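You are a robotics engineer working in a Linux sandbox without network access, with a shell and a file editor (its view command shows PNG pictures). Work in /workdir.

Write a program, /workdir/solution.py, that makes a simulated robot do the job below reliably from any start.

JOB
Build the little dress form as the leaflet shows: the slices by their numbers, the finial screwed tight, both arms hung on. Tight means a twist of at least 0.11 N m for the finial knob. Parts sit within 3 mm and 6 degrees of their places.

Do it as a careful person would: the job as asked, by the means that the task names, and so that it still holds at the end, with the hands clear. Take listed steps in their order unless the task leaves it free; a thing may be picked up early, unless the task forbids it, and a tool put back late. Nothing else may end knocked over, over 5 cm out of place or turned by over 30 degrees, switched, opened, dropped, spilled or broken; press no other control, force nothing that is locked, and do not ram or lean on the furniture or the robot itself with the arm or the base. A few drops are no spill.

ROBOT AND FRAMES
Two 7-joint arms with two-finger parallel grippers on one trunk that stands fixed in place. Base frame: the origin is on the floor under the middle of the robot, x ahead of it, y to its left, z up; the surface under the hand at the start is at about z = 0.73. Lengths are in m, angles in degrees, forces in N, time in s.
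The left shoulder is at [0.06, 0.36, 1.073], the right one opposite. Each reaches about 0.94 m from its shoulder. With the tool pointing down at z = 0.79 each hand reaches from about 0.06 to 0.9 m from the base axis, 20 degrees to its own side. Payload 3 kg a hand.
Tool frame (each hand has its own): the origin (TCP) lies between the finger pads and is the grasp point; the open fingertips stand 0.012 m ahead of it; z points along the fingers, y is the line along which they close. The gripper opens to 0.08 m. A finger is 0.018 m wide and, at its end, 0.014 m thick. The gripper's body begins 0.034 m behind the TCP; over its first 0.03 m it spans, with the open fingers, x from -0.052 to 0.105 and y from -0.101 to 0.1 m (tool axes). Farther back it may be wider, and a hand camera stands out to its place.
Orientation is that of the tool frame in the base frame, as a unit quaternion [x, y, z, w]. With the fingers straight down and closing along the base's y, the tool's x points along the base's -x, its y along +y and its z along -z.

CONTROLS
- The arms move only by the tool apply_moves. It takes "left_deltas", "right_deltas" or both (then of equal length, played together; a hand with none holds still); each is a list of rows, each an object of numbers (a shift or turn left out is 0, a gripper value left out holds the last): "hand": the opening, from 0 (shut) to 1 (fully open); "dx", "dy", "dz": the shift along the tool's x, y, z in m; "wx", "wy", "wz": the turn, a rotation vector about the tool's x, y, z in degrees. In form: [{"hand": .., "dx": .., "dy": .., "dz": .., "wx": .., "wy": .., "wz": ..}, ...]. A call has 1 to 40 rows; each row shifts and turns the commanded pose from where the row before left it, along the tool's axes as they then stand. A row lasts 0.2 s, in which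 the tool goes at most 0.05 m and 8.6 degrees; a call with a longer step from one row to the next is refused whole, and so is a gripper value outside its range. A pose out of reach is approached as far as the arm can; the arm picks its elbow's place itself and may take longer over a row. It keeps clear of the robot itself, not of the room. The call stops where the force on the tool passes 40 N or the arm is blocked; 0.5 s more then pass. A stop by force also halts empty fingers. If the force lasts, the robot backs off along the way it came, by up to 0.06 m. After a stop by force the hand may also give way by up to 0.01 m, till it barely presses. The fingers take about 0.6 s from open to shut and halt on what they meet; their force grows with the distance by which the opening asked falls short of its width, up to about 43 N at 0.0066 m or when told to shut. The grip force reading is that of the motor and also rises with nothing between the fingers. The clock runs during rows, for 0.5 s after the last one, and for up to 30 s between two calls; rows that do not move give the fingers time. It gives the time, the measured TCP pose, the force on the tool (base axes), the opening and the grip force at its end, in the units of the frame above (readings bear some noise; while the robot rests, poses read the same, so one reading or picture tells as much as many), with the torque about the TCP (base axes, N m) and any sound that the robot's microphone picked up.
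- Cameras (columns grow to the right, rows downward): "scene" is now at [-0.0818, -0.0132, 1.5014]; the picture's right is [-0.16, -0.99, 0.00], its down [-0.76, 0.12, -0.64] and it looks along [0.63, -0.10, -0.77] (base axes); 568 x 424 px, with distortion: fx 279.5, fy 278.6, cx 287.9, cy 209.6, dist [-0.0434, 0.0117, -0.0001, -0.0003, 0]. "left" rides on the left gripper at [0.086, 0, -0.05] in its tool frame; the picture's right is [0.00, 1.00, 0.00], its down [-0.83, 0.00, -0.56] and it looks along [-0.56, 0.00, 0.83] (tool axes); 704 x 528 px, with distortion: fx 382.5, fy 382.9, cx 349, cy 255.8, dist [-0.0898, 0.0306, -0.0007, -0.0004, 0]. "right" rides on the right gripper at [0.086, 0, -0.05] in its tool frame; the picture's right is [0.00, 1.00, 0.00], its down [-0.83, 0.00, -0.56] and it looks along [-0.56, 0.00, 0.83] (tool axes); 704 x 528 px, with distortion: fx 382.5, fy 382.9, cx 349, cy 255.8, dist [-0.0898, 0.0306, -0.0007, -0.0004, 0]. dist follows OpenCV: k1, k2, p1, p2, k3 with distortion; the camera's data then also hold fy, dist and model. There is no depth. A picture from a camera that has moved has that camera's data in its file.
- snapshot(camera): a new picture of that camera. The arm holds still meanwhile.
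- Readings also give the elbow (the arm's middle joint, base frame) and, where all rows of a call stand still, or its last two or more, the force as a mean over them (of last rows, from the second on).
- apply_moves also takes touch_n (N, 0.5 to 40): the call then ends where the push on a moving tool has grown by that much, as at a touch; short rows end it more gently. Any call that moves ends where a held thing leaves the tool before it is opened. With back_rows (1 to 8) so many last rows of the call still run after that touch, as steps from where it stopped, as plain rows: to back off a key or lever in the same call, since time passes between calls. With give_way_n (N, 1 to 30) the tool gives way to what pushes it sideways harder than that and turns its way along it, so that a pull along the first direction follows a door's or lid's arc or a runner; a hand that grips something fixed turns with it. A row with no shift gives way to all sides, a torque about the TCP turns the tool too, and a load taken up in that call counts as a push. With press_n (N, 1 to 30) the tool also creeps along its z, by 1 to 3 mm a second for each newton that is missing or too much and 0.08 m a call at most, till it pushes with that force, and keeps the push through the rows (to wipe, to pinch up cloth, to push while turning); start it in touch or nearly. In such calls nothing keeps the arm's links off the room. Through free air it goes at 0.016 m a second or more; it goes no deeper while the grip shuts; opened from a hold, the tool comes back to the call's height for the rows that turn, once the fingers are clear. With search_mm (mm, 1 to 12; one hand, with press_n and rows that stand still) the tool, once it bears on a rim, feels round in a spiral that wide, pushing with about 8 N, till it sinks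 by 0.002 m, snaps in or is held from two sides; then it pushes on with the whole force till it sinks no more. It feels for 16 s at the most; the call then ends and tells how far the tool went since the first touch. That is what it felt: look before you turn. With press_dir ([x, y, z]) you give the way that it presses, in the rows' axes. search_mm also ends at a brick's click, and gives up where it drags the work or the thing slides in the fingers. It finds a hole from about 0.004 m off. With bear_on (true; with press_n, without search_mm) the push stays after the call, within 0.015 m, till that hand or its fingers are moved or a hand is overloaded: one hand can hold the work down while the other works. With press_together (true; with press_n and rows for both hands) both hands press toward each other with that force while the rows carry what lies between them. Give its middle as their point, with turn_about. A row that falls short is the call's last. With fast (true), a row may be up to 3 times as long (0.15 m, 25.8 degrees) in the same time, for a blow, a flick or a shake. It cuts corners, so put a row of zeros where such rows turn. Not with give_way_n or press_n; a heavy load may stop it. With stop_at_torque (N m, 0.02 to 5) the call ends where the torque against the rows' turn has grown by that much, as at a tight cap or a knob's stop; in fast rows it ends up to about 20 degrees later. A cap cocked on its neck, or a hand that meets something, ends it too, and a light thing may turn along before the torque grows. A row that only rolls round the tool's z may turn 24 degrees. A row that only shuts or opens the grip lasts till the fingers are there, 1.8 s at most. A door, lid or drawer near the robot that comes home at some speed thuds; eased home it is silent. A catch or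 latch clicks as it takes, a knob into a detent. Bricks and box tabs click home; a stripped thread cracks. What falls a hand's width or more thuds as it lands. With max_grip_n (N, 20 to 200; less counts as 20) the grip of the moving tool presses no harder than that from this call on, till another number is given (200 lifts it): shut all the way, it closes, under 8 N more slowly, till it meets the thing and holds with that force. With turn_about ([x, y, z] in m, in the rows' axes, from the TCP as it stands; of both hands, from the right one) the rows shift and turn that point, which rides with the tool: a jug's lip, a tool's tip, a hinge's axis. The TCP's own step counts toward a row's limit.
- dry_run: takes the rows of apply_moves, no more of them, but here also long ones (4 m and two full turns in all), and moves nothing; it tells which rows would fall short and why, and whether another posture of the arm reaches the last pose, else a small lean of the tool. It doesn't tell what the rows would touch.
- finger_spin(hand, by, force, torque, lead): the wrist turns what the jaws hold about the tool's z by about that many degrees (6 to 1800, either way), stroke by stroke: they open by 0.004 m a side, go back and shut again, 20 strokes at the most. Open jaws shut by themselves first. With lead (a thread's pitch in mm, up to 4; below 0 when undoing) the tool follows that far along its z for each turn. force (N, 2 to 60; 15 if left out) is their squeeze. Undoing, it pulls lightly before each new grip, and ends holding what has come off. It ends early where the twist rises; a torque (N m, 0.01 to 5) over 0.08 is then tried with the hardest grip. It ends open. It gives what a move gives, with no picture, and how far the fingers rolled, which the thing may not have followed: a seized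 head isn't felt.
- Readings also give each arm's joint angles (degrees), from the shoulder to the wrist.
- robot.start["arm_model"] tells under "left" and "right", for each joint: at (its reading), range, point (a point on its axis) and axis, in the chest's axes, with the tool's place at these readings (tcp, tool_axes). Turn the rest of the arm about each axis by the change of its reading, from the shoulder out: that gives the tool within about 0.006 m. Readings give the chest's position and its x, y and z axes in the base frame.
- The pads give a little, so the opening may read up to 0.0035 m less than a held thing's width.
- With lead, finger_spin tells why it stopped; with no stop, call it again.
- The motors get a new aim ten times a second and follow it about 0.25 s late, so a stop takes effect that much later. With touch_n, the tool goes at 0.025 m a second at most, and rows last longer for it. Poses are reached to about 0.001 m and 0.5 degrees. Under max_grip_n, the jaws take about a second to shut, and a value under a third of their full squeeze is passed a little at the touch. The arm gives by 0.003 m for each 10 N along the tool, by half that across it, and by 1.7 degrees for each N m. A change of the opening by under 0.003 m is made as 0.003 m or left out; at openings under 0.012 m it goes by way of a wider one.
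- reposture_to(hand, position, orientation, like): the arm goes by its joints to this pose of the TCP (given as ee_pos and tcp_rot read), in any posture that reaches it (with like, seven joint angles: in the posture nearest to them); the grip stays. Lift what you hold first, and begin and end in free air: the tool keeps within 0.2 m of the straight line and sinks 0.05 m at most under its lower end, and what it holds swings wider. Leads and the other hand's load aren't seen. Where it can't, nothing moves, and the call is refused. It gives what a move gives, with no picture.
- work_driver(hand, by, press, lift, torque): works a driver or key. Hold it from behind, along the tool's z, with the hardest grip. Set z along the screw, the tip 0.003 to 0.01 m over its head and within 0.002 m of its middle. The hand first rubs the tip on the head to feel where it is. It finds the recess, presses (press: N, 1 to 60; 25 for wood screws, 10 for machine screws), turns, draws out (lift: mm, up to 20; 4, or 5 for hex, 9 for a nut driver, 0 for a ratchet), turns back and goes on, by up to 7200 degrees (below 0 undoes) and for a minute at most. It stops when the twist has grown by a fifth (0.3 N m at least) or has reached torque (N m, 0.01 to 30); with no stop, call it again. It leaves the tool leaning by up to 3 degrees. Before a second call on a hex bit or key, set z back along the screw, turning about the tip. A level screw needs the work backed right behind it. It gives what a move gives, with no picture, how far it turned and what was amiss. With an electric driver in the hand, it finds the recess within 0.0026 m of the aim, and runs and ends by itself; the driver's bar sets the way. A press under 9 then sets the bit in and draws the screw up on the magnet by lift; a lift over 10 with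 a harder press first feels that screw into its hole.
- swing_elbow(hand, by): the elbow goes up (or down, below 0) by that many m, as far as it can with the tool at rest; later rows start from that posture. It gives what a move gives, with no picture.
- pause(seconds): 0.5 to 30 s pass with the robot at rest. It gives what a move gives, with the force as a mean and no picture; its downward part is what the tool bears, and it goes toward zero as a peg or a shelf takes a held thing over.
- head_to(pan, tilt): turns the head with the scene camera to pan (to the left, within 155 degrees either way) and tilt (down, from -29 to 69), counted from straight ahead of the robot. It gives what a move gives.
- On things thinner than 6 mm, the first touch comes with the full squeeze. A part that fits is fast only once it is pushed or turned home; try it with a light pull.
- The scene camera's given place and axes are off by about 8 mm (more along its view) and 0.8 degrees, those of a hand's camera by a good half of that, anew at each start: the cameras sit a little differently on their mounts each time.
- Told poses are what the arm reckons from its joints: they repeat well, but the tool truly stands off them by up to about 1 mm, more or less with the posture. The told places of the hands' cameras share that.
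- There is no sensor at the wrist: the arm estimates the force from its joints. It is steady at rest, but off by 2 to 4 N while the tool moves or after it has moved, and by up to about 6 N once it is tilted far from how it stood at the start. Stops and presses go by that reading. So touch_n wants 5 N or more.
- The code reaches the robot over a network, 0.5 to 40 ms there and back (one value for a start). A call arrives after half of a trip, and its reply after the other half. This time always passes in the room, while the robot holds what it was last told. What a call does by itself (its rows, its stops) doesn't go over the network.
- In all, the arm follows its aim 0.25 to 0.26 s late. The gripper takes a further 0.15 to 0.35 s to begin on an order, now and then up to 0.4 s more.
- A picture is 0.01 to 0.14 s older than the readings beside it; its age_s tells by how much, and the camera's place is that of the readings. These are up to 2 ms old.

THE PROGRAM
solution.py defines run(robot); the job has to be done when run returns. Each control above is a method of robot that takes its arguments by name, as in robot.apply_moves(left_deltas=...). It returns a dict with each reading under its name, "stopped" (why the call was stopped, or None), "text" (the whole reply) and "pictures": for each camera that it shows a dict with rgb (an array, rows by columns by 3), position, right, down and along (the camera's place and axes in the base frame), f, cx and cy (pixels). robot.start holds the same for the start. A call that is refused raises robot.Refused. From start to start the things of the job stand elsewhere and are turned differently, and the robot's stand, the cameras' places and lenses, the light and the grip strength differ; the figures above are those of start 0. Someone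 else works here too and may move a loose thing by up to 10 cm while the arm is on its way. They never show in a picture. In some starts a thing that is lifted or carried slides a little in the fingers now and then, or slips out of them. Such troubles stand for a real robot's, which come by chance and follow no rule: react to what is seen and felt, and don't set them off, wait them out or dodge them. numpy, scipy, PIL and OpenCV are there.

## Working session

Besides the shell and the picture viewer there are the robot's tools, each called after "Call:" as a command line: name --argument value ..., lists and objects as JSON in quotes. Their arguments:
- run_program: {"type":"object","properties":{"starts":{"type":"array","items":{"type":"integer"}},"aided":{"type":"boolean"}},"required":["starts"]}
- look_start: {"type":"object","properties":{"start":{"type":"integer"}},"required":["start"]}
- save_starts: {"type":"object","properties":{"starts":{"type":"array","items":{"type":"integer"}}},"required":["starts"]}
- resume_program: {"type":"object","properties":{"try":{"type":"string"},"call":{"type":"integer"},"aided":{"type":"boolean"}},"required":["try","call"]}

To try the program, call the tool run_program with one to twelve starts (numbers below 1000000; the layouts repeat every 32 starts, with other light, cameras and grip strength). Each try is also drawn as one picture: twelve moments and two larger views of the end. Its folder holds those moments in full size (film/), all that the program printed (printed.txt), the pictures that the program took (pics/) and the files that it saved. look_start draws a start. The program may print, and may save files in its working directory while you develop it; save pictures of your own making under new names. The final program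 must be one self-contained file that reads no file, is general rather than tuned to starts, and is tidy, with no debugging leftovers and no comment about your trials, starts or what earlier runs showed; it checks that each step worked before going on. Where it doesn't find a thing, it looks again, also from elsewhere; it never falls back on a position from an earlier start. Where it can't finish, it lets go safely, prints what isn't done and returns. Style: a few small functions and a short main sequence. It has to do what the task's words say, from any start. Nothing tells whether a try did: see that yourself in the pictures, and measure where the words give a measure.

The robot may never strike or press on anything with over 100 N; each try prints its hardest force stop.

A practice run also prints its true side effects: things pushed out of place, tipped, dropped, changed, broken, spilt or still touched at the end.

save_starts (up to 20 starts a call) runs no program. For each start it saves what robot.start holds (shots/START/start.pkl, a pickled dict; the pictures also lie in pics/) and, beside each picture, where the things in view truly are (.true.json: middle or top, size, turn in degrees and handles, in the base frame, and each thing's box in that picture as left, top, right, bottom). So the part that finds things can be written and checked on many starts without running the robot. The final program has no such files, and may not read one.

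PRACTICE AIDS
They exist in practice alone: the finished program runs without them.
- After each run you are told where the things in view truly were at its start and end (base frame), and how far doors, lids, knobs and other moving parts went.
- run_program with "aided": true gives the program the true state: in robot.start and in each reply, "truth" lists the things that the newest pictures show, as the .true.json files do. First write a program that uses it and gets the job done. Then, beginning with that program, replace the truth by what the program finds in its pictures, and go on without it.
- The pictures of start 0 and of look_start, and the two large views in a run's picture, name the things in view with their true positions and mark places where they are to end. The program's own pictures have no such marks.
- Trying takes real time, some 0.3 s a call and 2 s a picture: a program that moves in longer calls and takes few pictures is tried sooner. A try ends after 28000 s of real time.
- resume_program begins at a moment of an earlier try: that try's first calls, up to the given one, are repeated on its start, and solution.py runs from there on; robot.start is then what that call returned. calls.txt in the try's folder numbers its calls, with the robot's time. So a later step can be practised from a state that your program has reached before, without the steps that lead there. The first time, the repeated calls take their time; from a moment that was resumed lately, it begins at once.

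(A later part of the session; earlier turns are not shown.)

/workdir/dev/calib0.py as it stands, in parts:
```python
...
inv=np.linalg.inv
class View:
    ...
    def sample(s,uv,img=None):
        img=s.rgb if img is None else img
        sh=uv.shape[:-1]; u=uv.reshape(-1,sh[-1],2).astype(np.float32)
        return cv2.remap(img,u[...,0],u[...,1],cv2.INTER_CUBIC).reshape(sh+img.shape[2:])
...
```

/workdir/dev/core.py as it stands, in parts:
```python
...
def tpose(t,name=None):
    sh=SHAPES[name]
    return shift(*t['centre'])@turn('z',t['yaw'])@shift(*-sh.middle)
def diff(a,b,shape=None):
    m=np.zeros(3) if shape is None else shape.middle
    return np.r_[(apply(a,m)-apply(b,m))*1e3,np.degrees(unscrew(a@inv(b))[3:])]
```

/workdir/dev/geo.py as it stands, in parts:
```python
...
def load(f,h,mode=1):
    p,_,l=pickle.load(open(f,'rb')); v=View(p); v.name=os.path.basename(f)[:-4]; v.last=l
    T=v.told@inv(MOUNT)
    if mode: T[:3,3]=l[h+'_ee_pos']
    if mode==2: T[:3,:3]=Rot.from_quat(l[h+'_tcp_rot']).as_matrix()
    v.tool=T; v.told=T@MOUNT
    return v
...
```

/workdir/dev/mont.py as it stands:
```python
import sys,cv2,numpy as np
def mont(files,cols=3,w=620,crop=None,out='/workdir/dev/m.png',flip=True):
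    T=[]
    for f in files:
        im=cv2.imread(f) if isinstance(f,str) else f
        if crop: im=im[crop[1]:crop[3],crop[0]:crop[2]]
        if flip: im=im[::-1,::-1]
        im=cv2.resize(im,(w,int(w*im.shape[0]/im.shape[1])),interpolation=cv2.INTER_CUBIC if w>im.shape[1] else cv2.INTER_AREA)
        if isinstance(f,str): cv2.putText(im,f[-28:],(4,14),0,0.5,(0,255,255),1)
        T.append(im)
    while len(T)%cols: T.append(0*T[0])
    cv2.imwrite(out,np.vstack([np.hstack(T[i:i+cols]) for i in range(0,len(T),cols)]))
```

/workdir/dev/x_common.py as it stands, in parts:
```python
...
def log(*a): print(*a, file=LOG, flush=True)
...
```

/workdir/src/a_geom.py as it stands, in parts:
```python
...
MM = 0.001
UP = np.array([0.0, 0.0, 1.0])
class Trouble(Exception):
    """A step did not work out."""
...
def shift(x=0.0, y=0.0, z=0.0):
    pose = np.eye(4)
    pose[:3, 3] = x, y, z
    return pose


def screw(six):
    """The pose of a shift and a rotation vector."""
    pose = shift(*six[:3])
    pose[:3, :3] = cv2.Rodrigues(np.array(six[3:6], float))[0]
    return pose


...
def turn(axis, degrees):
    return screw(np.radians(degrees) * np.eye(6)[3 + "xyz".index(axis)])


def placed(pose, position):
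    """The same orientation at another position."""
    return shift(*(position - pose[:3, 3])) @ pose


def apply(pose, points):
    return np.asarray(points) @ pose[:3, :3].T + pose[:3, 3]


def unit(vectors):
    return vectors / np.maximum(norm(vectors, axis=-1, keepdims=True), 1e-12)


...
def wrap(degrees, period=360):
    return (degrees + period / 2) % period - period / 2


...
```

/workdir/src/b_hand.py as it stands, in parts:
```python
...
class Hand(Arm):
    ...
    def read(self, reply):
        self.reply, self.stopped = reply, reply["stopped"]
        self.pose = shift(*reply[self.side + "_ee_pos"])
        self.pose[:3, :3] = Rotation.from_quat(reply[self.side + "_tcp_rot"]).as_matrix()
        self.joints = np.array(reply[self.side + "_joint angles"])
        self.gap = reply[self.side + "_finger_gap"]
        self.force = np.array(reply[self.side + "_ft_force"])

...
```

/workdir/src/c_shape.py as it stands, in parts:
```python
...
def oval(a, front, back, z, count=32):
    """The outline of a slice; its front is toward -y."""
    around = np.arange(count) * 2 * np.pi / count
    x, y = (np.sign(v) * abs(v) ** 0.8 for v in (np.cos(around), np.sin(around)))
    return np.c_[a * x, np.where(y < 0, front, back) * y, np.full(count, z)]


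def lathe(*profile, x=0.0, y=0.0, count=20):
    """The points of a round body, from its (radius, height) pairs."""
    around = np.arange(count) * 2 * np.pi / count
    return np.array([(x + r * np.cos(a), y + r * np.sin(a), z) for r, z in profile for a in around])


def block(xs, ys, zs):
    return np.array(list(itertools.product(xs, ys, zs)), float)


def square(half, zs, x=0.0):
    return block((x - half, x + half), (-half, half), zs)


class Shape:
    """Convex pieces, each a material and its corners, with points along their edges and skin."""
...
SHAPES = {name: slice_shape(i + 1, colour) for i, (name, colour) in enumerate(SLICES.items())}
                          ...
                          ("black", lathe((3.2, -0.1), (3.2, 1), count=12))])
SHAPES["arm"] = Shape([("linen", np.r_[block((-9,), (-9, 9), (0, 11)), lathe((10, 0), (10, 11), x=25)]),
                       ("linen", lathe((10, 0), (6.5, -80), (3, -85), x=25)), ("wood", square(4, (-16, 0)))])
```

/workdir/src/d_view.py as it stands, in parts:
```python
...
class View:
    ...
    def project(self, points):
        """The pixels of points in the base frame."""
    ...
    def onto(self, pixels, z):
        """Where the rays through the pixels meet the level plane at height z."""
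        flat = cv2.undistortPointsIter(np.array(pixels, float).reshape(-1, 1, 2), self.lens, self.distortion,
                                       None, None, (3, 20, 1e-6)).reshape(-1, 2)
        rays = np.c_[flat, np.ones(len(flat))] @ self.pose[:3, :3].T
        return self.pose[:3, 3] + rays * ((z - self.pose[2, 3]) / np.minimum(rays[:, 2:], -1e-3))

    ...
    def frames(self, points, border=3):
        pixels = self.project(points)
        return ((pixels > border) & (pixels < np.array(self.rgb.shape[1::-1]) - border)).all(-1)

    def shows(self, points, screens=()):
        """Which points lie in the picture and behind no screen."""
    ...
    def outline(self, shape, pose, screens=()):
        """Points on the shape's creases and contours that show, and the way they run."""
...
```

View /workdir/dev/m.png

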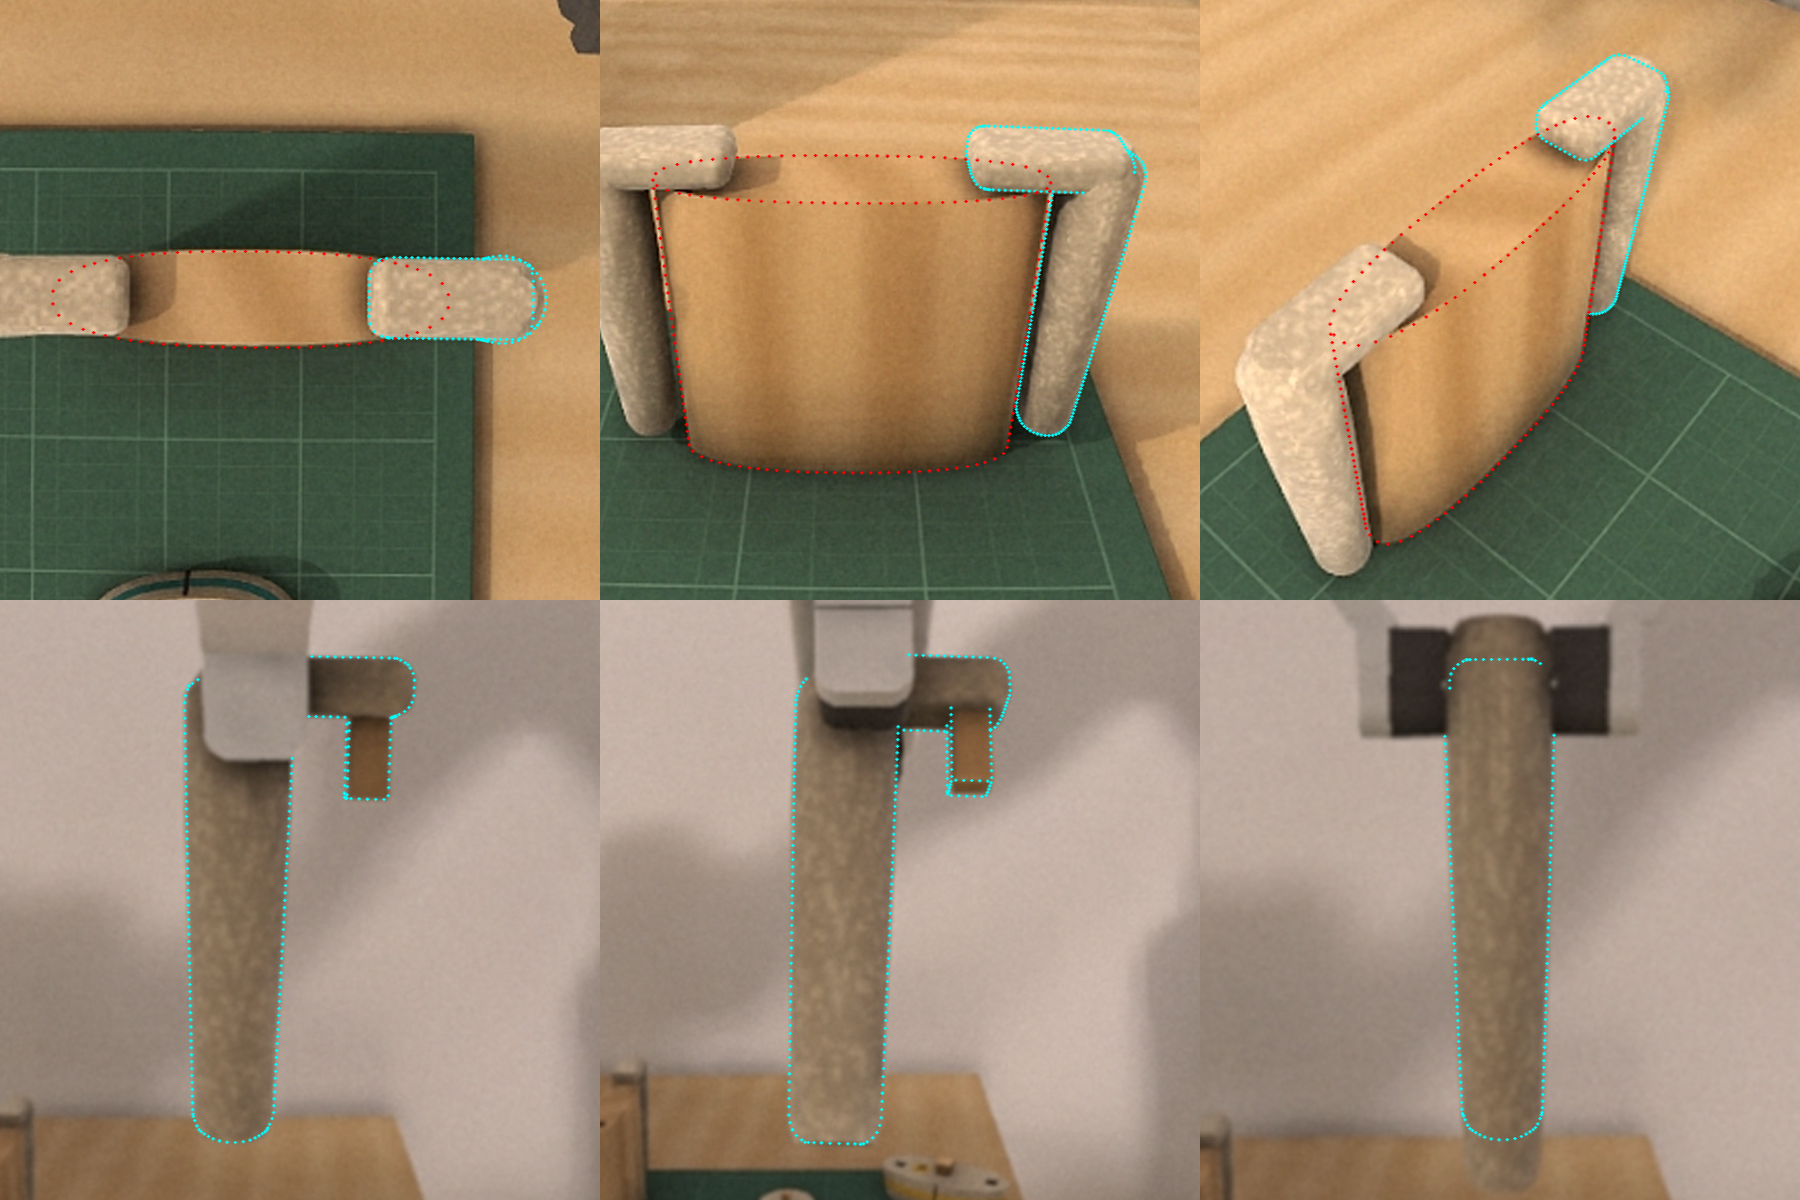

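```bash
cd /workdir; python3 - <<'E'
s=open('src/c_shape.py').read()
i=s.index('SHAPES["arm"]')
s=s[:i]+'''SHAPES["arm"] = Shape([
    ("linen", np.concatenate([lathe((1.5, 0), (3.7, 2), (4.4, 5.5), (3.7, 9), (1.5, 11), x=x, y=y, count=8)
                              for x in (-3.9, 27) for y in (-5.4, 5.4)])),
    ("linen", lathe((8, 7), (11, 3), (8.5, -82), (7.5, -85), (5.5, -86.4), x=25.5)),
    ("wood", square(4, (-16, 1)))])
SHAPES["board"] = Shape([("green", block((-165, 165), (-440, 440), (-9, 0)))], 8)
SHAPES["rack"] = Shape([("wood", np.r_[oval(50, 12, 12, 0), oval(50, 12, 12, 95)])], 3)
FINGER = Shape([("black", block((-10, 10), (-0.5, 15.5), (-7, 13))),
                ("paper", np.r_[block((-10, 10), (7, 16), (-5,)), block((-12, 12), (11, 29), (-24, -40))])], 6)
'''
open('src/c_shape.py','w').write(s)
E
cat > src/e_calib.py <<'E'


# ---------------------------------------------------------------- the board, whose grid sets the cameras right

BOARD_Z, TABLE_Z = 0.739, 0.730
MOUNT = shift(0.086, 0, -0.05) @ turn("y", -34.2) @ turn("z", 90)


def told_pose(picture):
    pose = shift(*picture["position"])
    pose[:3, :3] = Rotation.from_matrix(np.c_[picture["right"], picture["down"], picture["along"]]).as_matrix()
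    return pose


def greenish(colour):
    return (colour[..., 1] > 1.05 * colour[..., 0]) & (colour[..., 1] > 0.95 * colour[..., 2])


def find_board(view):
    """The board is the large green rectangle on the table; None if it is not seen."""
    green = cv2.morphologyEx(greenish(cv2.blur(view.rgb, (3, 3))).astype(np.uint8), cv2.MORPH_OPEN, np.ones((5, 5)))
    for border in sorted(cv2.findContours(green, cv2.RETR_EXTERNAL, cv2.CHAIN_APPROX_NONE)[0], key=len)[::-1]:
        middle, sides, yaw = cv2.minAreaRect(view.onto(border[:, 0], BOARD_Z)[:, :2].astype(np.float32))
        if abs(min(sides) - 0.33) < 0.05 and abs(max(sides) - 0.88) < 0.1:
            pose = shift(*middle, BOARD_Z) @ turn("z", wrap(yaw, 90))
            return fit(SHAPES["board"], pose, [view], (30, 30, 0, 0, 0, 3))[0]
    return None


def grid_lines(view, board, reach):
    """Pieces of the board's main grid lines: a point of each, its normal and the ray that it is seen on."""
    xs, ys = np.arange(-150, 151, 50) * MM, np.arange(-425, 426, 50) * MM
    middles, normals = np.array([((x, y + 0.025, 0), (1, 0, 0)) for x in xs for y in ys[:-1]]
                                + [((x + 0.025, y, 0), (0, 1, 0)) for x in xs[:-1] for y in ys]).transpose(1, 0, 2)
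    near = view.frames(apply(board, middles), 25) & (norm(apply(board, middles) - view.pose[:3, 3], axis=1) < 0.45)
    middles, normals = middles[near], normals[near]
    offsets, along = np.arange(-reach, reach, 0.25 * MM), np.linspace(-0.018, 0.018, 19)
    colour = view.sample(view.project(apply(board, middles[:, None, None] + offsets[:, None, None] * normals[:, None, None]
                                            + along[:, None] * np.cross(normals, UP)[:, None, None])))
    bright = np.log(colour.sum(3) + 3).mean(2)
    ridge = gaussian_filter1d(bright, 2, mode="nearest") - gaussian_filter1d(bright, 8, mode="nearest")
    crest = ridge[:, 1:-1].argmax(1) + 1
    before, top, after = (ridge[np.arange(len(ridge)), crest + i] for i in (-1, 0, 1))
    offset = offsets[crest] + 0.25 * MM * np.clip((after - before) / np.maximum(4 * top - 2 * (before + after), 1e-9), -1, 1)
    good = (greenish(colour).mean((1, 2)) > 0.9) & (top > 0.03)
    return middles[good], normals[good], apply(inv(view.pose) @ board, middles + offset[:, None] * normals)[good]


def grid_errors(camera, board, lines):
    middles, normals, rays = lines
    camera = inv(board) @ camera
    rays = rays @ camera[:3, :3].T
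    return ((camera[:3, 3] - rays * camera[2, 3] / rays[:, 2:] - middles) * normals).sum(1) / MM


def calibrate(views, board):
    """Corrects the poses of one camera's views; gives the error of its mount and the board's pose."""
    told = [view.pose for view in views]
    board = fit(SHAPES["board"], board, views, (25, 25, 0, 0, 0, 2), reach=40)[0]
    guess = np.zeros(10)

    def poses(x):
        return [pose @ screw(x) for pose in told], board @ screw(np.r_[x[6:9], 0, 0, x[9]])

    def errors(x):
        cameras, where = poses(x)
        return np.concatenate([grid_errors(camera, where, found) for camera, found in zip(cameras, lines)]
                              + [x * (50, 50, 50, 30, 30, 30, 10, 10, 500, 10)])

    for reach in (14 * MM, 8 * MM, 4 * MM, 3 * MM):
        lines = [grid_lines(view, poses(guess)[1], reach) for view in views]
        guess = least_squares(errors, guess, loss="cauchy", f_scale=reach * 150).x
        for view, pose in zip(views, poses(guess)[0]):
            view.pose = pose
    if np.sum(abs(errors(guess)) < 0.5) < 80:
        raise Trouble("the board's grid is not seen well")
    return screw(guess), poses(guess)[1]
E
cat >> dev/core.py <<'E'
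def tcp(l,h):
    T=shift(*l[h+'_ee_pos']); T[:3,:3]=Rotation.from_quat(l[h+'_tcp_rot']).as_matrix(); return T
def hand_view(h,pic,l,corr=np.eye(4)):
    T=placed(told_pose(pic)@inv(MOUNT),np.array(l[h+'_ee_pos'])); g=l[h+'_finger_gap']/2
    return View(pic,T@MOUNT@corr,[(FINGER,T@turn('z',a)@shift(y=g)) for a in (0,180)])
KEY={'neck':'form neck','disc':'neck disc','stand':'dress form stand','arm':'form arm','board':'green work','leaflet':'dress form leaflet'}
def tr(truth,n): return [t for t in truth if t['name'].startswith(KEY.get(n,n))]
STARTS=[1,4,5,8,9,11,15,16,20,25,26,28]
E
cd dev; cat > t7.py <<'E'
from core import *
import calib0
R={}
for s in STARTS:
    out,truth=pickle.load(open(f'../runs/007_start{s}/survey.pkl','rb')); t=time.time()
    sv=View(out[0][1],told_pose(out[0][1])); B=find_board(sv); b=tr(truth,'board')[0]; BT=shift(*b['centre'][:2],.739)@turn('z',b['yaw']+90)
    print(s,'scene',None if B is None else diff(B,BT)[[0,1,5]])
    V={}
    for h in ('left','right'):
        V[h]=[hand_view(*o) for o in out if o[0]==h]; c,B2=calibrate(V[h],B)
        r=np.concatenate([grid_errors(v.pose,B2,grid_lines(v,B2,0.003)) for v in V[h]])
        print('  ',h,diff(c,np.eye(4)),diff(B2,BT)[[0,1,2,5]],len(r),'%.2f %.1fs'%(np.median(abs(r))*1.5,time.time()-t)); V[h+'c']=c; V[h+'B']=B2
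    R[s]={k:v for k,v in V.items() if k[-1] in 'cB'}
pickle.dump(R,open('cal.pkl','wb'))
E
python3 t7.py
```

```text
1 scene [-4.45 -2.99  0.3 ]
   left [ 1.77  0.57 -7.91 -0.57  0.31  0.14] [-0.83 -0.76  0.16  0.17] 341 0.14 0.6s
   right [ 0.99  2.64 -1.66 -0.25  0.07 -0.23] [-0.75 -0.43 -0.09  0.13] 333 0.14 1.2s
4 scene [-3.98  1.7   0.3 ]
   left [-4.02 -3.71  6.35  0.15 -0.12  0.23] [ 0.01 -0.07 -0.11  0.39] 326 0.10 0.6s
   right [-0.18 -1.85  0.22  0.31 -0.16 -0.36] [-0.33 -1.41 -0.41  0.35] 266 0.15 1.3s
5 scene [ 2.63 13.17 -0.71]
   left [-4.16 -1.    4.18  0.22 -0.21 -0.12] [-0.27  0.    0.06 -0.07] 329 0.10 0.6s
   right [ 1.94  0.05 -1.06  0.3   0.06 -0.19] [-0.55  0.69  0.15 -0.05] 314 0.13 1.3s
8 scene [9.78 4.88 0.63]
   left [ 1.44 -0.67  0.28 -0.2   0.09  0.06] [-0.2  -0.83 -0.29 -0.01] 330 0.14 0.6s
   right [-5.54 -0.57 -4.71 -0.47 -0.36  0.07] [ 0.26 -0.42 -0.08  0.06] 290 0.15 1.2s
9 scene [-1.77  8.77 -0.48]
   left [ 3.58  1.22 -8.35  0.02 -0.06  0.23] [1.23 0.69 0.87 0.02] 315 0.20 0.6s
   right [-1.86 -2.79  3.49  0.17  0.17  0.41] [-0.14 -0.06 -0.18 -0.01] 304 0.15 1.2s
11 scene [13.66  2.14  0.13]
   left [-3.88  1.68 12.04  0.09  0.71  0.22] [ 0.34  0.02  0.05 -0.02] 355 0.11 0.6s
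   right [ 0.83  1.03 -6.37  0.35 -0.19  0.02] [-1.11  0.16 -0.49  0.06] 299 0.12 1.2s
15 scene [23.95 31.76 -0.35]
   left [-5.94  0.81  0.85  0.27  0.01  0.19] [-0.25 -0.31 -0.31  0.19] 322 0.11 0.6s
   right [ 0.3  -1.06  2.25  0.49  0.58 -0.3 ] [-0.6  49.33 -0.53  0.21] 308 0.14 1.3s
16 scene [-1.98 -3.47 -0.9 ]
   left [0.82 1.08 6.92 0.07 0.05 0.41] [ 0.3   0.19  0.22 -0.05] 318 0.11 0.8s
   right [ 0.66  0.73 -5.25 -0.06 -0.11 -0.54] [-0.18 -0.35  0.02 -0.11] 305 0.13 1.5s
20 scene [ 7.71 -4.85  0.17]
   left [ 1.28  4.78 -0.06 -0.05  0.27  0.13] [-1.37 -1.16 -0.83 -0.11] 330 0.21 0.8s
   right [-2.75 -0.98 -4.99 -0.1  -0.16 -0.37] [-0.55  0.2  -0.2   0.11] 285 0.17 1.6s
25 scene [10.43  7.49  0.52]
   left [-1.56 -1.73 -2.42 -0.16  0.07 -0.17] [ 0.33  0.29 -0.41  0.37] 344 0.14 0.7s
   right [-1.16 -4.1  -2.78 -0.11  0.04 -0.38] [-0.14 -0.27 -0.39  0.29] 268 0.15 1.2s
26 scene [16.67  9.27 -1.04]
   left [ 3.08  0.62  1.12  0.41  0.04 -0.29] [ 0.41 -0.3  -0.08 -0.28] 334 0.13 0.6s
   right [ 1.23  3.87 -1.   -0.22 -0.14  0.38] [ 0.21 -1.66  0.96 -0.35] 315 0.21 1.3s
28 scene [21.07  0.44  1.3 ]
   left [ 0.23 -0.84  8.76  0.25 -0.13  0.22] [ 0.69 -0.47  0.1   0.49] 340 0.18 0.6s
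   right [ 1.05 -0.14  2.87  0.55 -0.21 -0.01] [ 0.19 -1.14 -0.68  0.45] 305 0.20 1.3s
```

```bash
cd /workdir; python3 - <<'E'
s=open('src/e_calib.py').read()
i=s.index('def find_board'); j=s.index('def grid_lines')
s=s[:i]+'''def find_board(views):
    """The board is the large green rectangle on the table."""
    step = 4 * MM
    x, y = np.meshgrid(np.arange(0, 1.2, step), np.arange(-0.9, 0.9, step))
    plane, votes = np.dstack([x, y, np.full_like(x, BOARD_Z)]), np.zeros(x.shape)
    for view in views:
        seen = view.frames(plane) & (norm(plane - view.pose[:3, 3], axis=2) < 2 * (view.pose[2, 3] - BOARD_Z))
        votes[seen] += np.where(greenish(view.sample(view.project(plane[seen]))), 1, -0.6)
    best, patch = (0, None), np.dstack([*np.meshgrid(np.arange(-65, 66), np.arange(-120, 121)), np.zeros((241, 131))])
    for yaw in np.arange(-10, 10.1, 1.0):
        inside = (abs(apply(turn("z", -yaw), patch * step))[..., :2] < SHAPES["board"].box[1, :2]).all(2)
        match = cv2.filter2D(np.sign(votes), -1, inside / inside.sum(), borderType=cv2.BORDER_CONSTANT)
        if match.max() > best[0]:
            best = match.max(), shift(*plane.reshape(-1, 3)[match.argmax()]) @ turn("z", yaw)
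    if best[0] < 0.3:
        raise Trouble("the work board is not seen")
    return best[1]


'''+s[j:]
s=s.replace('''def calibrate(views, board):''','''def calibrate(views):''').replace('''    told = [view.pose for view in views]
    board = fit(SHAPES["board"], board, views, (25, 25, 0, 0, 0, 2), reach=40)[0]
    guess = np.zeros(10)
''','''    told, board, guess = [view.pose for view in views], find_board(views), np.zeros(10)
''')
open('src/e_calib.py','w').write(s)
E
cd dev; sed -i 's/find_board(sv)/find_board([sv])/; s/calibrate(V\[h\],B)/print("   init",diff(find_board(V[h]),BT)[[0,1,5]],end=""),0; c,B2=calibrate(V[h])/' t7.py; python3 t7.py
```

```text
1 scene [-10.  -4.  -0.]
   init [-10. -12.  -0.]   left [ 1.77  0.57 -7.91 -0.57  0.31  0.14] [-0.83 -0.76  0.16  0.17] 341 0.14 1.4s
   init [-14.   4.   2.]   right [ 0.99  2.64 -1.66 -0.25  0.07 -0.23] [-0.75 -0.43 -0.09  0.13] 333 0.14 2.9s
4 scene [-11.   2.   1.]
   init [ 5. 10. -0.]   left [-4.02 -3.71  6.35  0.15 -0.12  0.23] [ 0.01 -0.07 -0.11  0.39] 326 0.10 1.8s
   init [ 5.  2. -0.]   right [-0.18 -1.85  0.22  0.31 -0.16 -0.36] [-0.33 -1.41 -0.41  0.35] 266 0.15 3.2s
5 scene [-1. 14. -1.]
   init [3. 6. 0.]   left [-4.16 -1.    4.18  0.22 -0.21 -0.12] [-0.27  0.    0.06 -0.07] 329 0.10 1.7s
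   init [ 3. -2.  0.]   right [ 1.94  0.05 -1.06  0.3   0.06 -0.19] [-0.55  0.69  0.15 -0.05] 314 0.13 3.1s
8 scene [7. 2. 1.]
   init [-5. -6. -1.]   left [ 1.44 -0.67  0.28 -0.2   0.09  0.06] [-0.2  -0.83 -0.29 -0.01] 330 0.14 1.6s
   init [-5. 14.  1.]   right [-5.54 -0.57 -4.71 -0.47 -0.36  0.07] [ 0.26 -0.42 -0.08  0.06] 290 0.15 3.0s
9 scene [-9.  0. -2.]
   init [-1. -8. -1.]   left [ 3.58  1.22 -8.35  0.02 -0.06  0.23] [1.23 0.69 0.87 0.02] 315 0.20 1.6s
   init [ 3. -4.  0.]   right [-1.86 -2.79  3.49  0.17  0.17  0.41] [-0.14 -0.06 -0.18 -0.01] 304 0.15 2.8s
11 scene [14.  1. -0.]
   init [-2.  1. -0.]   left [-3.88  1.68 12.04  0.09  0.71  0.22] [ 0.34  0.02  0.05 -0.02] 355 0.11 1.4s
   init [-2.  5. -0.]   right [ 0.83  1.03 -6.37  0.35 -0.19  0.02] [-1.11  0.16 -0.49  0.06] 299 0.12 2.5s
15 scene [23. 28.  0.]
   init [-1.  4.  1.]   left [-5.94  0.81  0.85  0.27  0.01  0.19] [-0.25 -0.31 -0.31  0.19] 322 0.11 1.3s
   init [ 3. -8.  0.]   right [ 0.31 -1.08  2.23  0.48  0.57 -0.29] [-0.4  -0.66 -0.54  0.21] 322 0.14 2.3s
16 scene [-9. -6. -2.]
   init [-1.  2.  0.]   left [0.82 1.08 6.92 0.07 0.05 0.41] [ 0.3   0.19  0.22 -0.05] 318 0.11 1.3s
   init [-1.  6. -1.]   right [ 0.66  0.73 -5.25 -0.06 -0.11 -0.54] [-0.18 -0.35  0.02 -0.11] 305 0.13 2.8s
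20 scene [ 5. -6.  1.]
   init [-11. -10.  -1.]   left [ 1.28  4.78 -0.06 -0.05  0.27  0.13] [-1.37 -1.16 -0.83 -0.11] 330 0.21 1.7s
   init [-3. 10.  1.]   right [-2.75 -0.98 -4.99 -0.1  -0.16 -0.37] [-0.55  0.2  -0.2   0.11] 285 0.17 2.9s
25 scene [ 5.  7. -0.]
   init [-3. -1. -0.]   left [-1.56 -1.73 -2.42 -0.16  0.07 -0.17] [ 0.33  0.29 -0.41  0.37] 344 0.14 1.3s
   init [ 1.  3. -0.]   right [-1.16 -4.1  -2.78 -0.11  0.04 -0.38] [-0.14 -0.27 -0.39  0.29] 268 0.15 2.5s
26 scene [14.  8. -2.]
   init [ 2. -4. -0.]   left [ 3.08  0.62  1.12  0.41  0.04 -0.29] [ 0.41 -0.3  -0.08 -0.28] 334 0.13 1.5s
   init [-10.   0.  -0.]   right [ 1.23  3.87 -1.01 -0.22 -0.14  0.38] [ 0.21 -1.66  0.96 -0.35] 315 0.21 2.8s
28 scene [18.  1.  1.]
   init [2. 9. 0.]   left [ 0.23 -0.84  8.76  0.25 -0.13  0.22] [ 0.69 -0.47  0.1   0.49] 340 0.18 1.5s
   init [ 2. -3.  0.]   right [ 1.05 -0.14  2.87  0.55 -0.21 -0.01] [ 0.19 -1.14 -0.68  0.45] 305 0.20 2.8s
```

```bash
cd /workdir/dev; cat >> core.py <<'E'
def survey(s):
    out,truth=pickle.load(open(f'/workdir/runs/007_start{s}/survey.pkl','rb')); C=pickle.load(open('/workdir/dev/cal.pkl','rb'))[s]
    V=[hand_view(*o,C[o[0]+'c']) for o in out[1:]]; sv=View(out[0][1],told_pose(out[0][1])); B=C['leftB']
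    sv.pose=B@inv(fit(SHAPES['board'],find_board([sv]),[sv],(20,20,10,1,1,2))[0])@sv.pose
    return sv,V,B,truth
E
cat > t8.py <<'E'
from core import *
D={}
for s in STARTS:
    sv,V,B,truth=survey(s); P={}
    for n in list(SLICES)+['stand','neck','disc']:
        t=tr(truth,n)[0]
        if t['tilt']<3: P[n]=(SHAPES[n],tpose(t,n))
    P['rack']=(SHAPES['rack'],B@shift(.1,-.355)@turn('z',90))
    for a in (0,180): P['arm%d'%a]=(SHAPES['arm'],P['rack'][1]@turn('z',a)@shift(.037,0,.095))
    P['board']=(SHAPES['board'],B)
    for vi,v in enumerate(V):
        def cols(sh,T):
            p=apply(T,sh.points); ok=((sh.normals@T[:3,:3].T)*unit(v.pose[:3,3]-p)).sum(1)>.4; ok[ok]=v.shows(p[ok],P.values()); ok&=norm(p-v.pose[:3,3],axis=1)<.5
            return v.sample(v.project(p[ok])),sh.materials[ok],(sh.normals@T[:3,:3].T)[ok]
        g=np.median(cols(*P['board'])[0],0)
        D.setdefault('wb',[]).append(np.r_[g,s,vi])
        def add(m,c):
            if len(c)>3: c=np.log(c+4)-np.log(g+4); D.setdefault(m,[]).append(np.c_[c[:,0]-c[:,1],c[:,2]-c[:,1],c.mean(1)][np.random.permutation(len(c))[:20]])
        for n,(sh,T) in P.items():
            c,m,nn=cols(sh,T)
            for k in set(m): add(k+('_side' if k in SLICES.values() else ''),c[(m==k)&((nn[:,2]<.9)|(k not in SLICES.values()))]); k in SLICES.values() and add(k,c[(m==k)&(nn[:,2]>.9)])
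        for m,p in (('table',apply(B,np.c_[np.random.uniform(-.15,.2,30),np.random.choice([-1,1],30)*np.random.uniform(.5,.53,30),np.full(30,-.009)])),('finial',np.array(tr(truth,'finial')[0]['centre'])+np.random.uniform(-.004,.004,(20,3)))):
            p=p[v.shows(p,P.values())]; add(m,v.sample(v.project(p)))
print(np.array(D.pop('wb'))[::5].astype(int).tolist())
im=np.zeros((900,1300,3),np.uint8)+40
for m in sorted(D):
    d=np.concatenate(D[m]); print('%-12s'%m,len(d),*[np.percentile(d[:,i],[10,30,50,70,90]) for i in range(3)])
    c=np.exp(np.c_[d[:,1],0*d[:,0],d[:,0]])*(60,75,55); c=c/c.max(1,keepdims=True)*255
    for x,k in zip(d[:500],c): cv2.circle(im,(int(500+x[0]*400),int(300-x[1]*350)),1,k.tolist(),-1)
for m in D:
    x=np.median(np.concatenate(D[m]),0); cv2.putText(im,m,(int(500+x[0]*400),int(300-x[1]*350)),0,.45,(255,255,255),1)
cv2.imwrite('m.png',im); pickle.dump(D,open('col.pkl','wb'))
E
python3 t8.py
```

```text
[[58, 80, 64, 1, 0], [53, 73, 59, 1, 5], [61, 85, 65, 4, 0], [62, 89, 69, 4, 5], [74, 100, 77, 5, 0], [57, 81, 63, 5, 5], [66, 92, 71, 8, 0], [54, 76, 59, 8, 5], [55, 77, 62, 9, 0], [57, 79, 63, 9, 5], [69, 91, 72, 11, 0], [77, 108, 87, 11, 5], [63, 87, 69, 15, 0], [58, 81, 65, 15, 5], [69, 93, 73, 16, 0], [57, 77, 61, 16, 5], [54, 74, 58, 20, 0], [46, 62, 46, 20, 5], [51, 73, 60, 25, 0], [54, 72, 57, 25, 5], [72, 100, 81, 26, 0], [53, 74, 57, 26, 5], [53, 77, 60, 28, 0], [51, 75, 60, 28, 5]]
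black        2794 [0.36 0.39 0.4  0.44 0.51] [-0.09  0.03  0.14  0.15  0.17] [-0.88 -0.42 -0.27 -0.11  0.21]
blue         826 [0.18 0.26 0.31 0.34 0.38] [0.19 0.25 0.33 0.46 0.58] [0.25 0.43 0.55 0.77 1.08]
blue_side    620 [0.04 0.11 0.18 0.27 0.36] [0.25 0.42 0.56 0.63 0.68] [-0.53 -0.47 -0.39 -0.24  0.  ]
brass        654 [0.46 0.54 0.59 0.62 0.65] [-1.03 -0.83 -0.64 -0.46 -0.27] [-0.03  0.16  0.33  0.52  0.75]
finial       1273 [0.52 0.6  0.62 0.64 0.65] [-1.04 -0.98 -0.95 -0.9  -0.64] [0.04 0.21 0.32 0.46 0.77]
green        2400 [-0.02 -0.01  0.    0.01  0.05] [-0.02 -0.01  0.    0.01  0.02] [-0.21 -0.06 -0.    0.05  0.14]
lime         1275 [-0.09  0.07  0.22  0.3   0.34] [-0.26 -0.2  -0.06  0.04  0.1 ] [0.18 0.28 0.48 0.84 1.08]
lime_side    193 [-0.03  0.02  0.09  0.14  0.25] [-0.24 -0.21 -0.17 -0.13 -0.05] [-0.49 -0.35 -0.25 -0.14  0.  ]
linen        11647 [0.4  0.43 0.44 0.45 0.47] [-0.01  0.01  0.02  0.03  0.05] [0.12 0.57 0.72 0.8  0.88]
orange       556 [0.49 0.56 0.64 0.73 0.84] [-0.33 -0.18 -0.08 -0.    0.05] [0.38 0.58 0.7  0.88 1.01]
orange_side  491 [0.64 0.74 0.8  0.85 0.89] [-0.47 -0.38 -0.3  -0.22 -0.12] [-0.74 -0.6  -0.45 -0.25  0.02]
pink         1389 [0.6  0.73 0.78 0.81 0.86] [0.16 0.27 0.31 0.33 0.34] [0.21 0.62 0.74 0.79 0.85]
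pink_side    1071 [0.61 0.7  0.76 0.79 0.83] [0.16 0.22 0.27 0.29 0.32] [-0.06  0.11  0.33  0.52  0.66]
purple       1109 [0.42 0.48 0.55 0.65 0.74] [0.15 0.25 0.35 0.51 0.7 ] [0.16 0.32 0.44 0.67 0.98]
purple_side  1327 [0.47 0.55 0.61 0.66 0.71] [0.21 0.35 0.48 0.58 0.68] [-0.4  -0.21 -0.07  0.08  0.33]
red          863 [0.51 0.62 0.78 0.97 1.24] [0.   0.03 0.05 0.1  0.13] [0.06 0.22 0.41 0.69 0.95]
red_side     1138 [0.66 0.87 1.02 1.15 1.29] [0.   0.03 0.04 0.06 0.09] [-0.6  -0.33 -0.17 -0.07  0.17]
table        894 [0.45 0.5  0.52 0.53 0.54] [-0.15 -0.13 -0.11 -0.09 -0.06] [0.6  0.72 0.83 0.9  1.03]
teal         837 [-0.18  0.07  0.18  0.26  0.31] [0.07 0.1  0.13 0.14 0.16] [0.23 0.38 0.54 0.72 0.96]
teal_side    961 [-0.4  -0.31 -0.16  0.    0.21] [0.09 0.12 0.14 0.17 0.18] [-0.02  0.12  0.19  0.27  0.47]
walnut       2900 [0.5  0.59 0.63 0.66 0.7 ] [-0.09 -0.04 -0.01  0.02  0.07] [-0.46 -0.19 -0.05  0.08  0.36]
wood         10082 [0.52 0.54 0.56 0.58 0.6 ] [-0.22 -0.18 -0.16 -0.13 -0.09] [0.09 0.4  0.57 0.69 0.8 ]
yellow       864 [0.51 0.54 0.56 0.57 0.61] [-0.86 -0.72 -0.64 -0.53 -0.25] [-0.05  0.37  0.52  0.59  0.68]
yellow_side  577 [0.51 0.54 0.56 0.58 0.59] [-0.86 -0.73 -0.62 -0.48 -0.3 ] [0.07 0.22 0.33 0.41 0.55]
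```

View /workdir/dev/m.png

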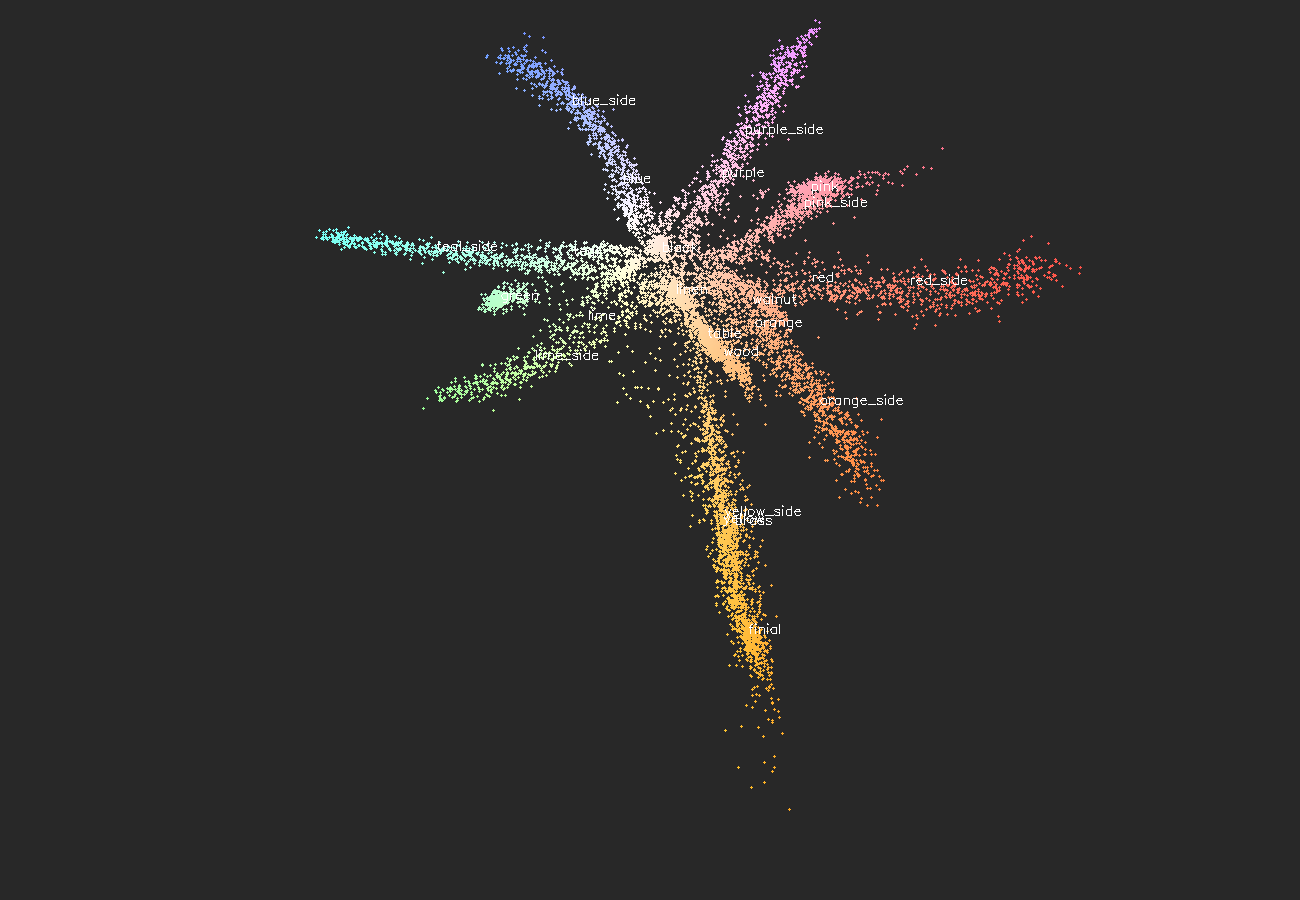

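```bash
cd /workdir; python3 - <<'E'
s=open('src/c_shape.py').read()
s=s.replace('FINGER = ','''SHAPES["leaflet"] = Shape([("paper", np.r_[block((-96, -93), (-210, 210), (4,)), block((43, 46), (-210, 210), (265,))]),
                           ("paper", block((-96, 96), (-210, 210), (0, 3)))], 6)
FINGER = ''')
open('src/c_shape.py','w').write(s)
E
cd dev; cat > t9.py <<'E'
from core import *
I=[]
for s in (1,15,26):
    sv,V,B,truth=survey(s); t=tr(truth,'leaflet')[0]; T=shift(*t['centre'][:2],.73)@turn('z',t['yaw']+90); print(B[:2,3])
    for v in (sv,V[2],V[9]):
        im=v.rgb[...,::-1].astype(np.uint8).copy()
        for q in v.project(apply(T,v.outline(SHAPES['leaflet'],T)[0])): cv2.circle(im,tuple(map(int,q)),1,(255,0,0),-1)
        for y in (-.6,-.65,-.7):
            p=apply(B,np.c_[np.arange(-.2,.6,.02),np.full(40,y),np.full(40,-.009)])
            for q in v.project(p[v.frames(p)]): cv2.circle(im,tuple(map(int,q)),1,(0,0,255),-1)
        I.append(cv2.resize(im[::-1,::-1] if v is sv else im,(704,528)))
mont(I,3,640)
E
python3 t9.py
```

```text
[ 0.43 -0.12]
[ 0.52 -0.1 ]
[0.57 0.04]
```

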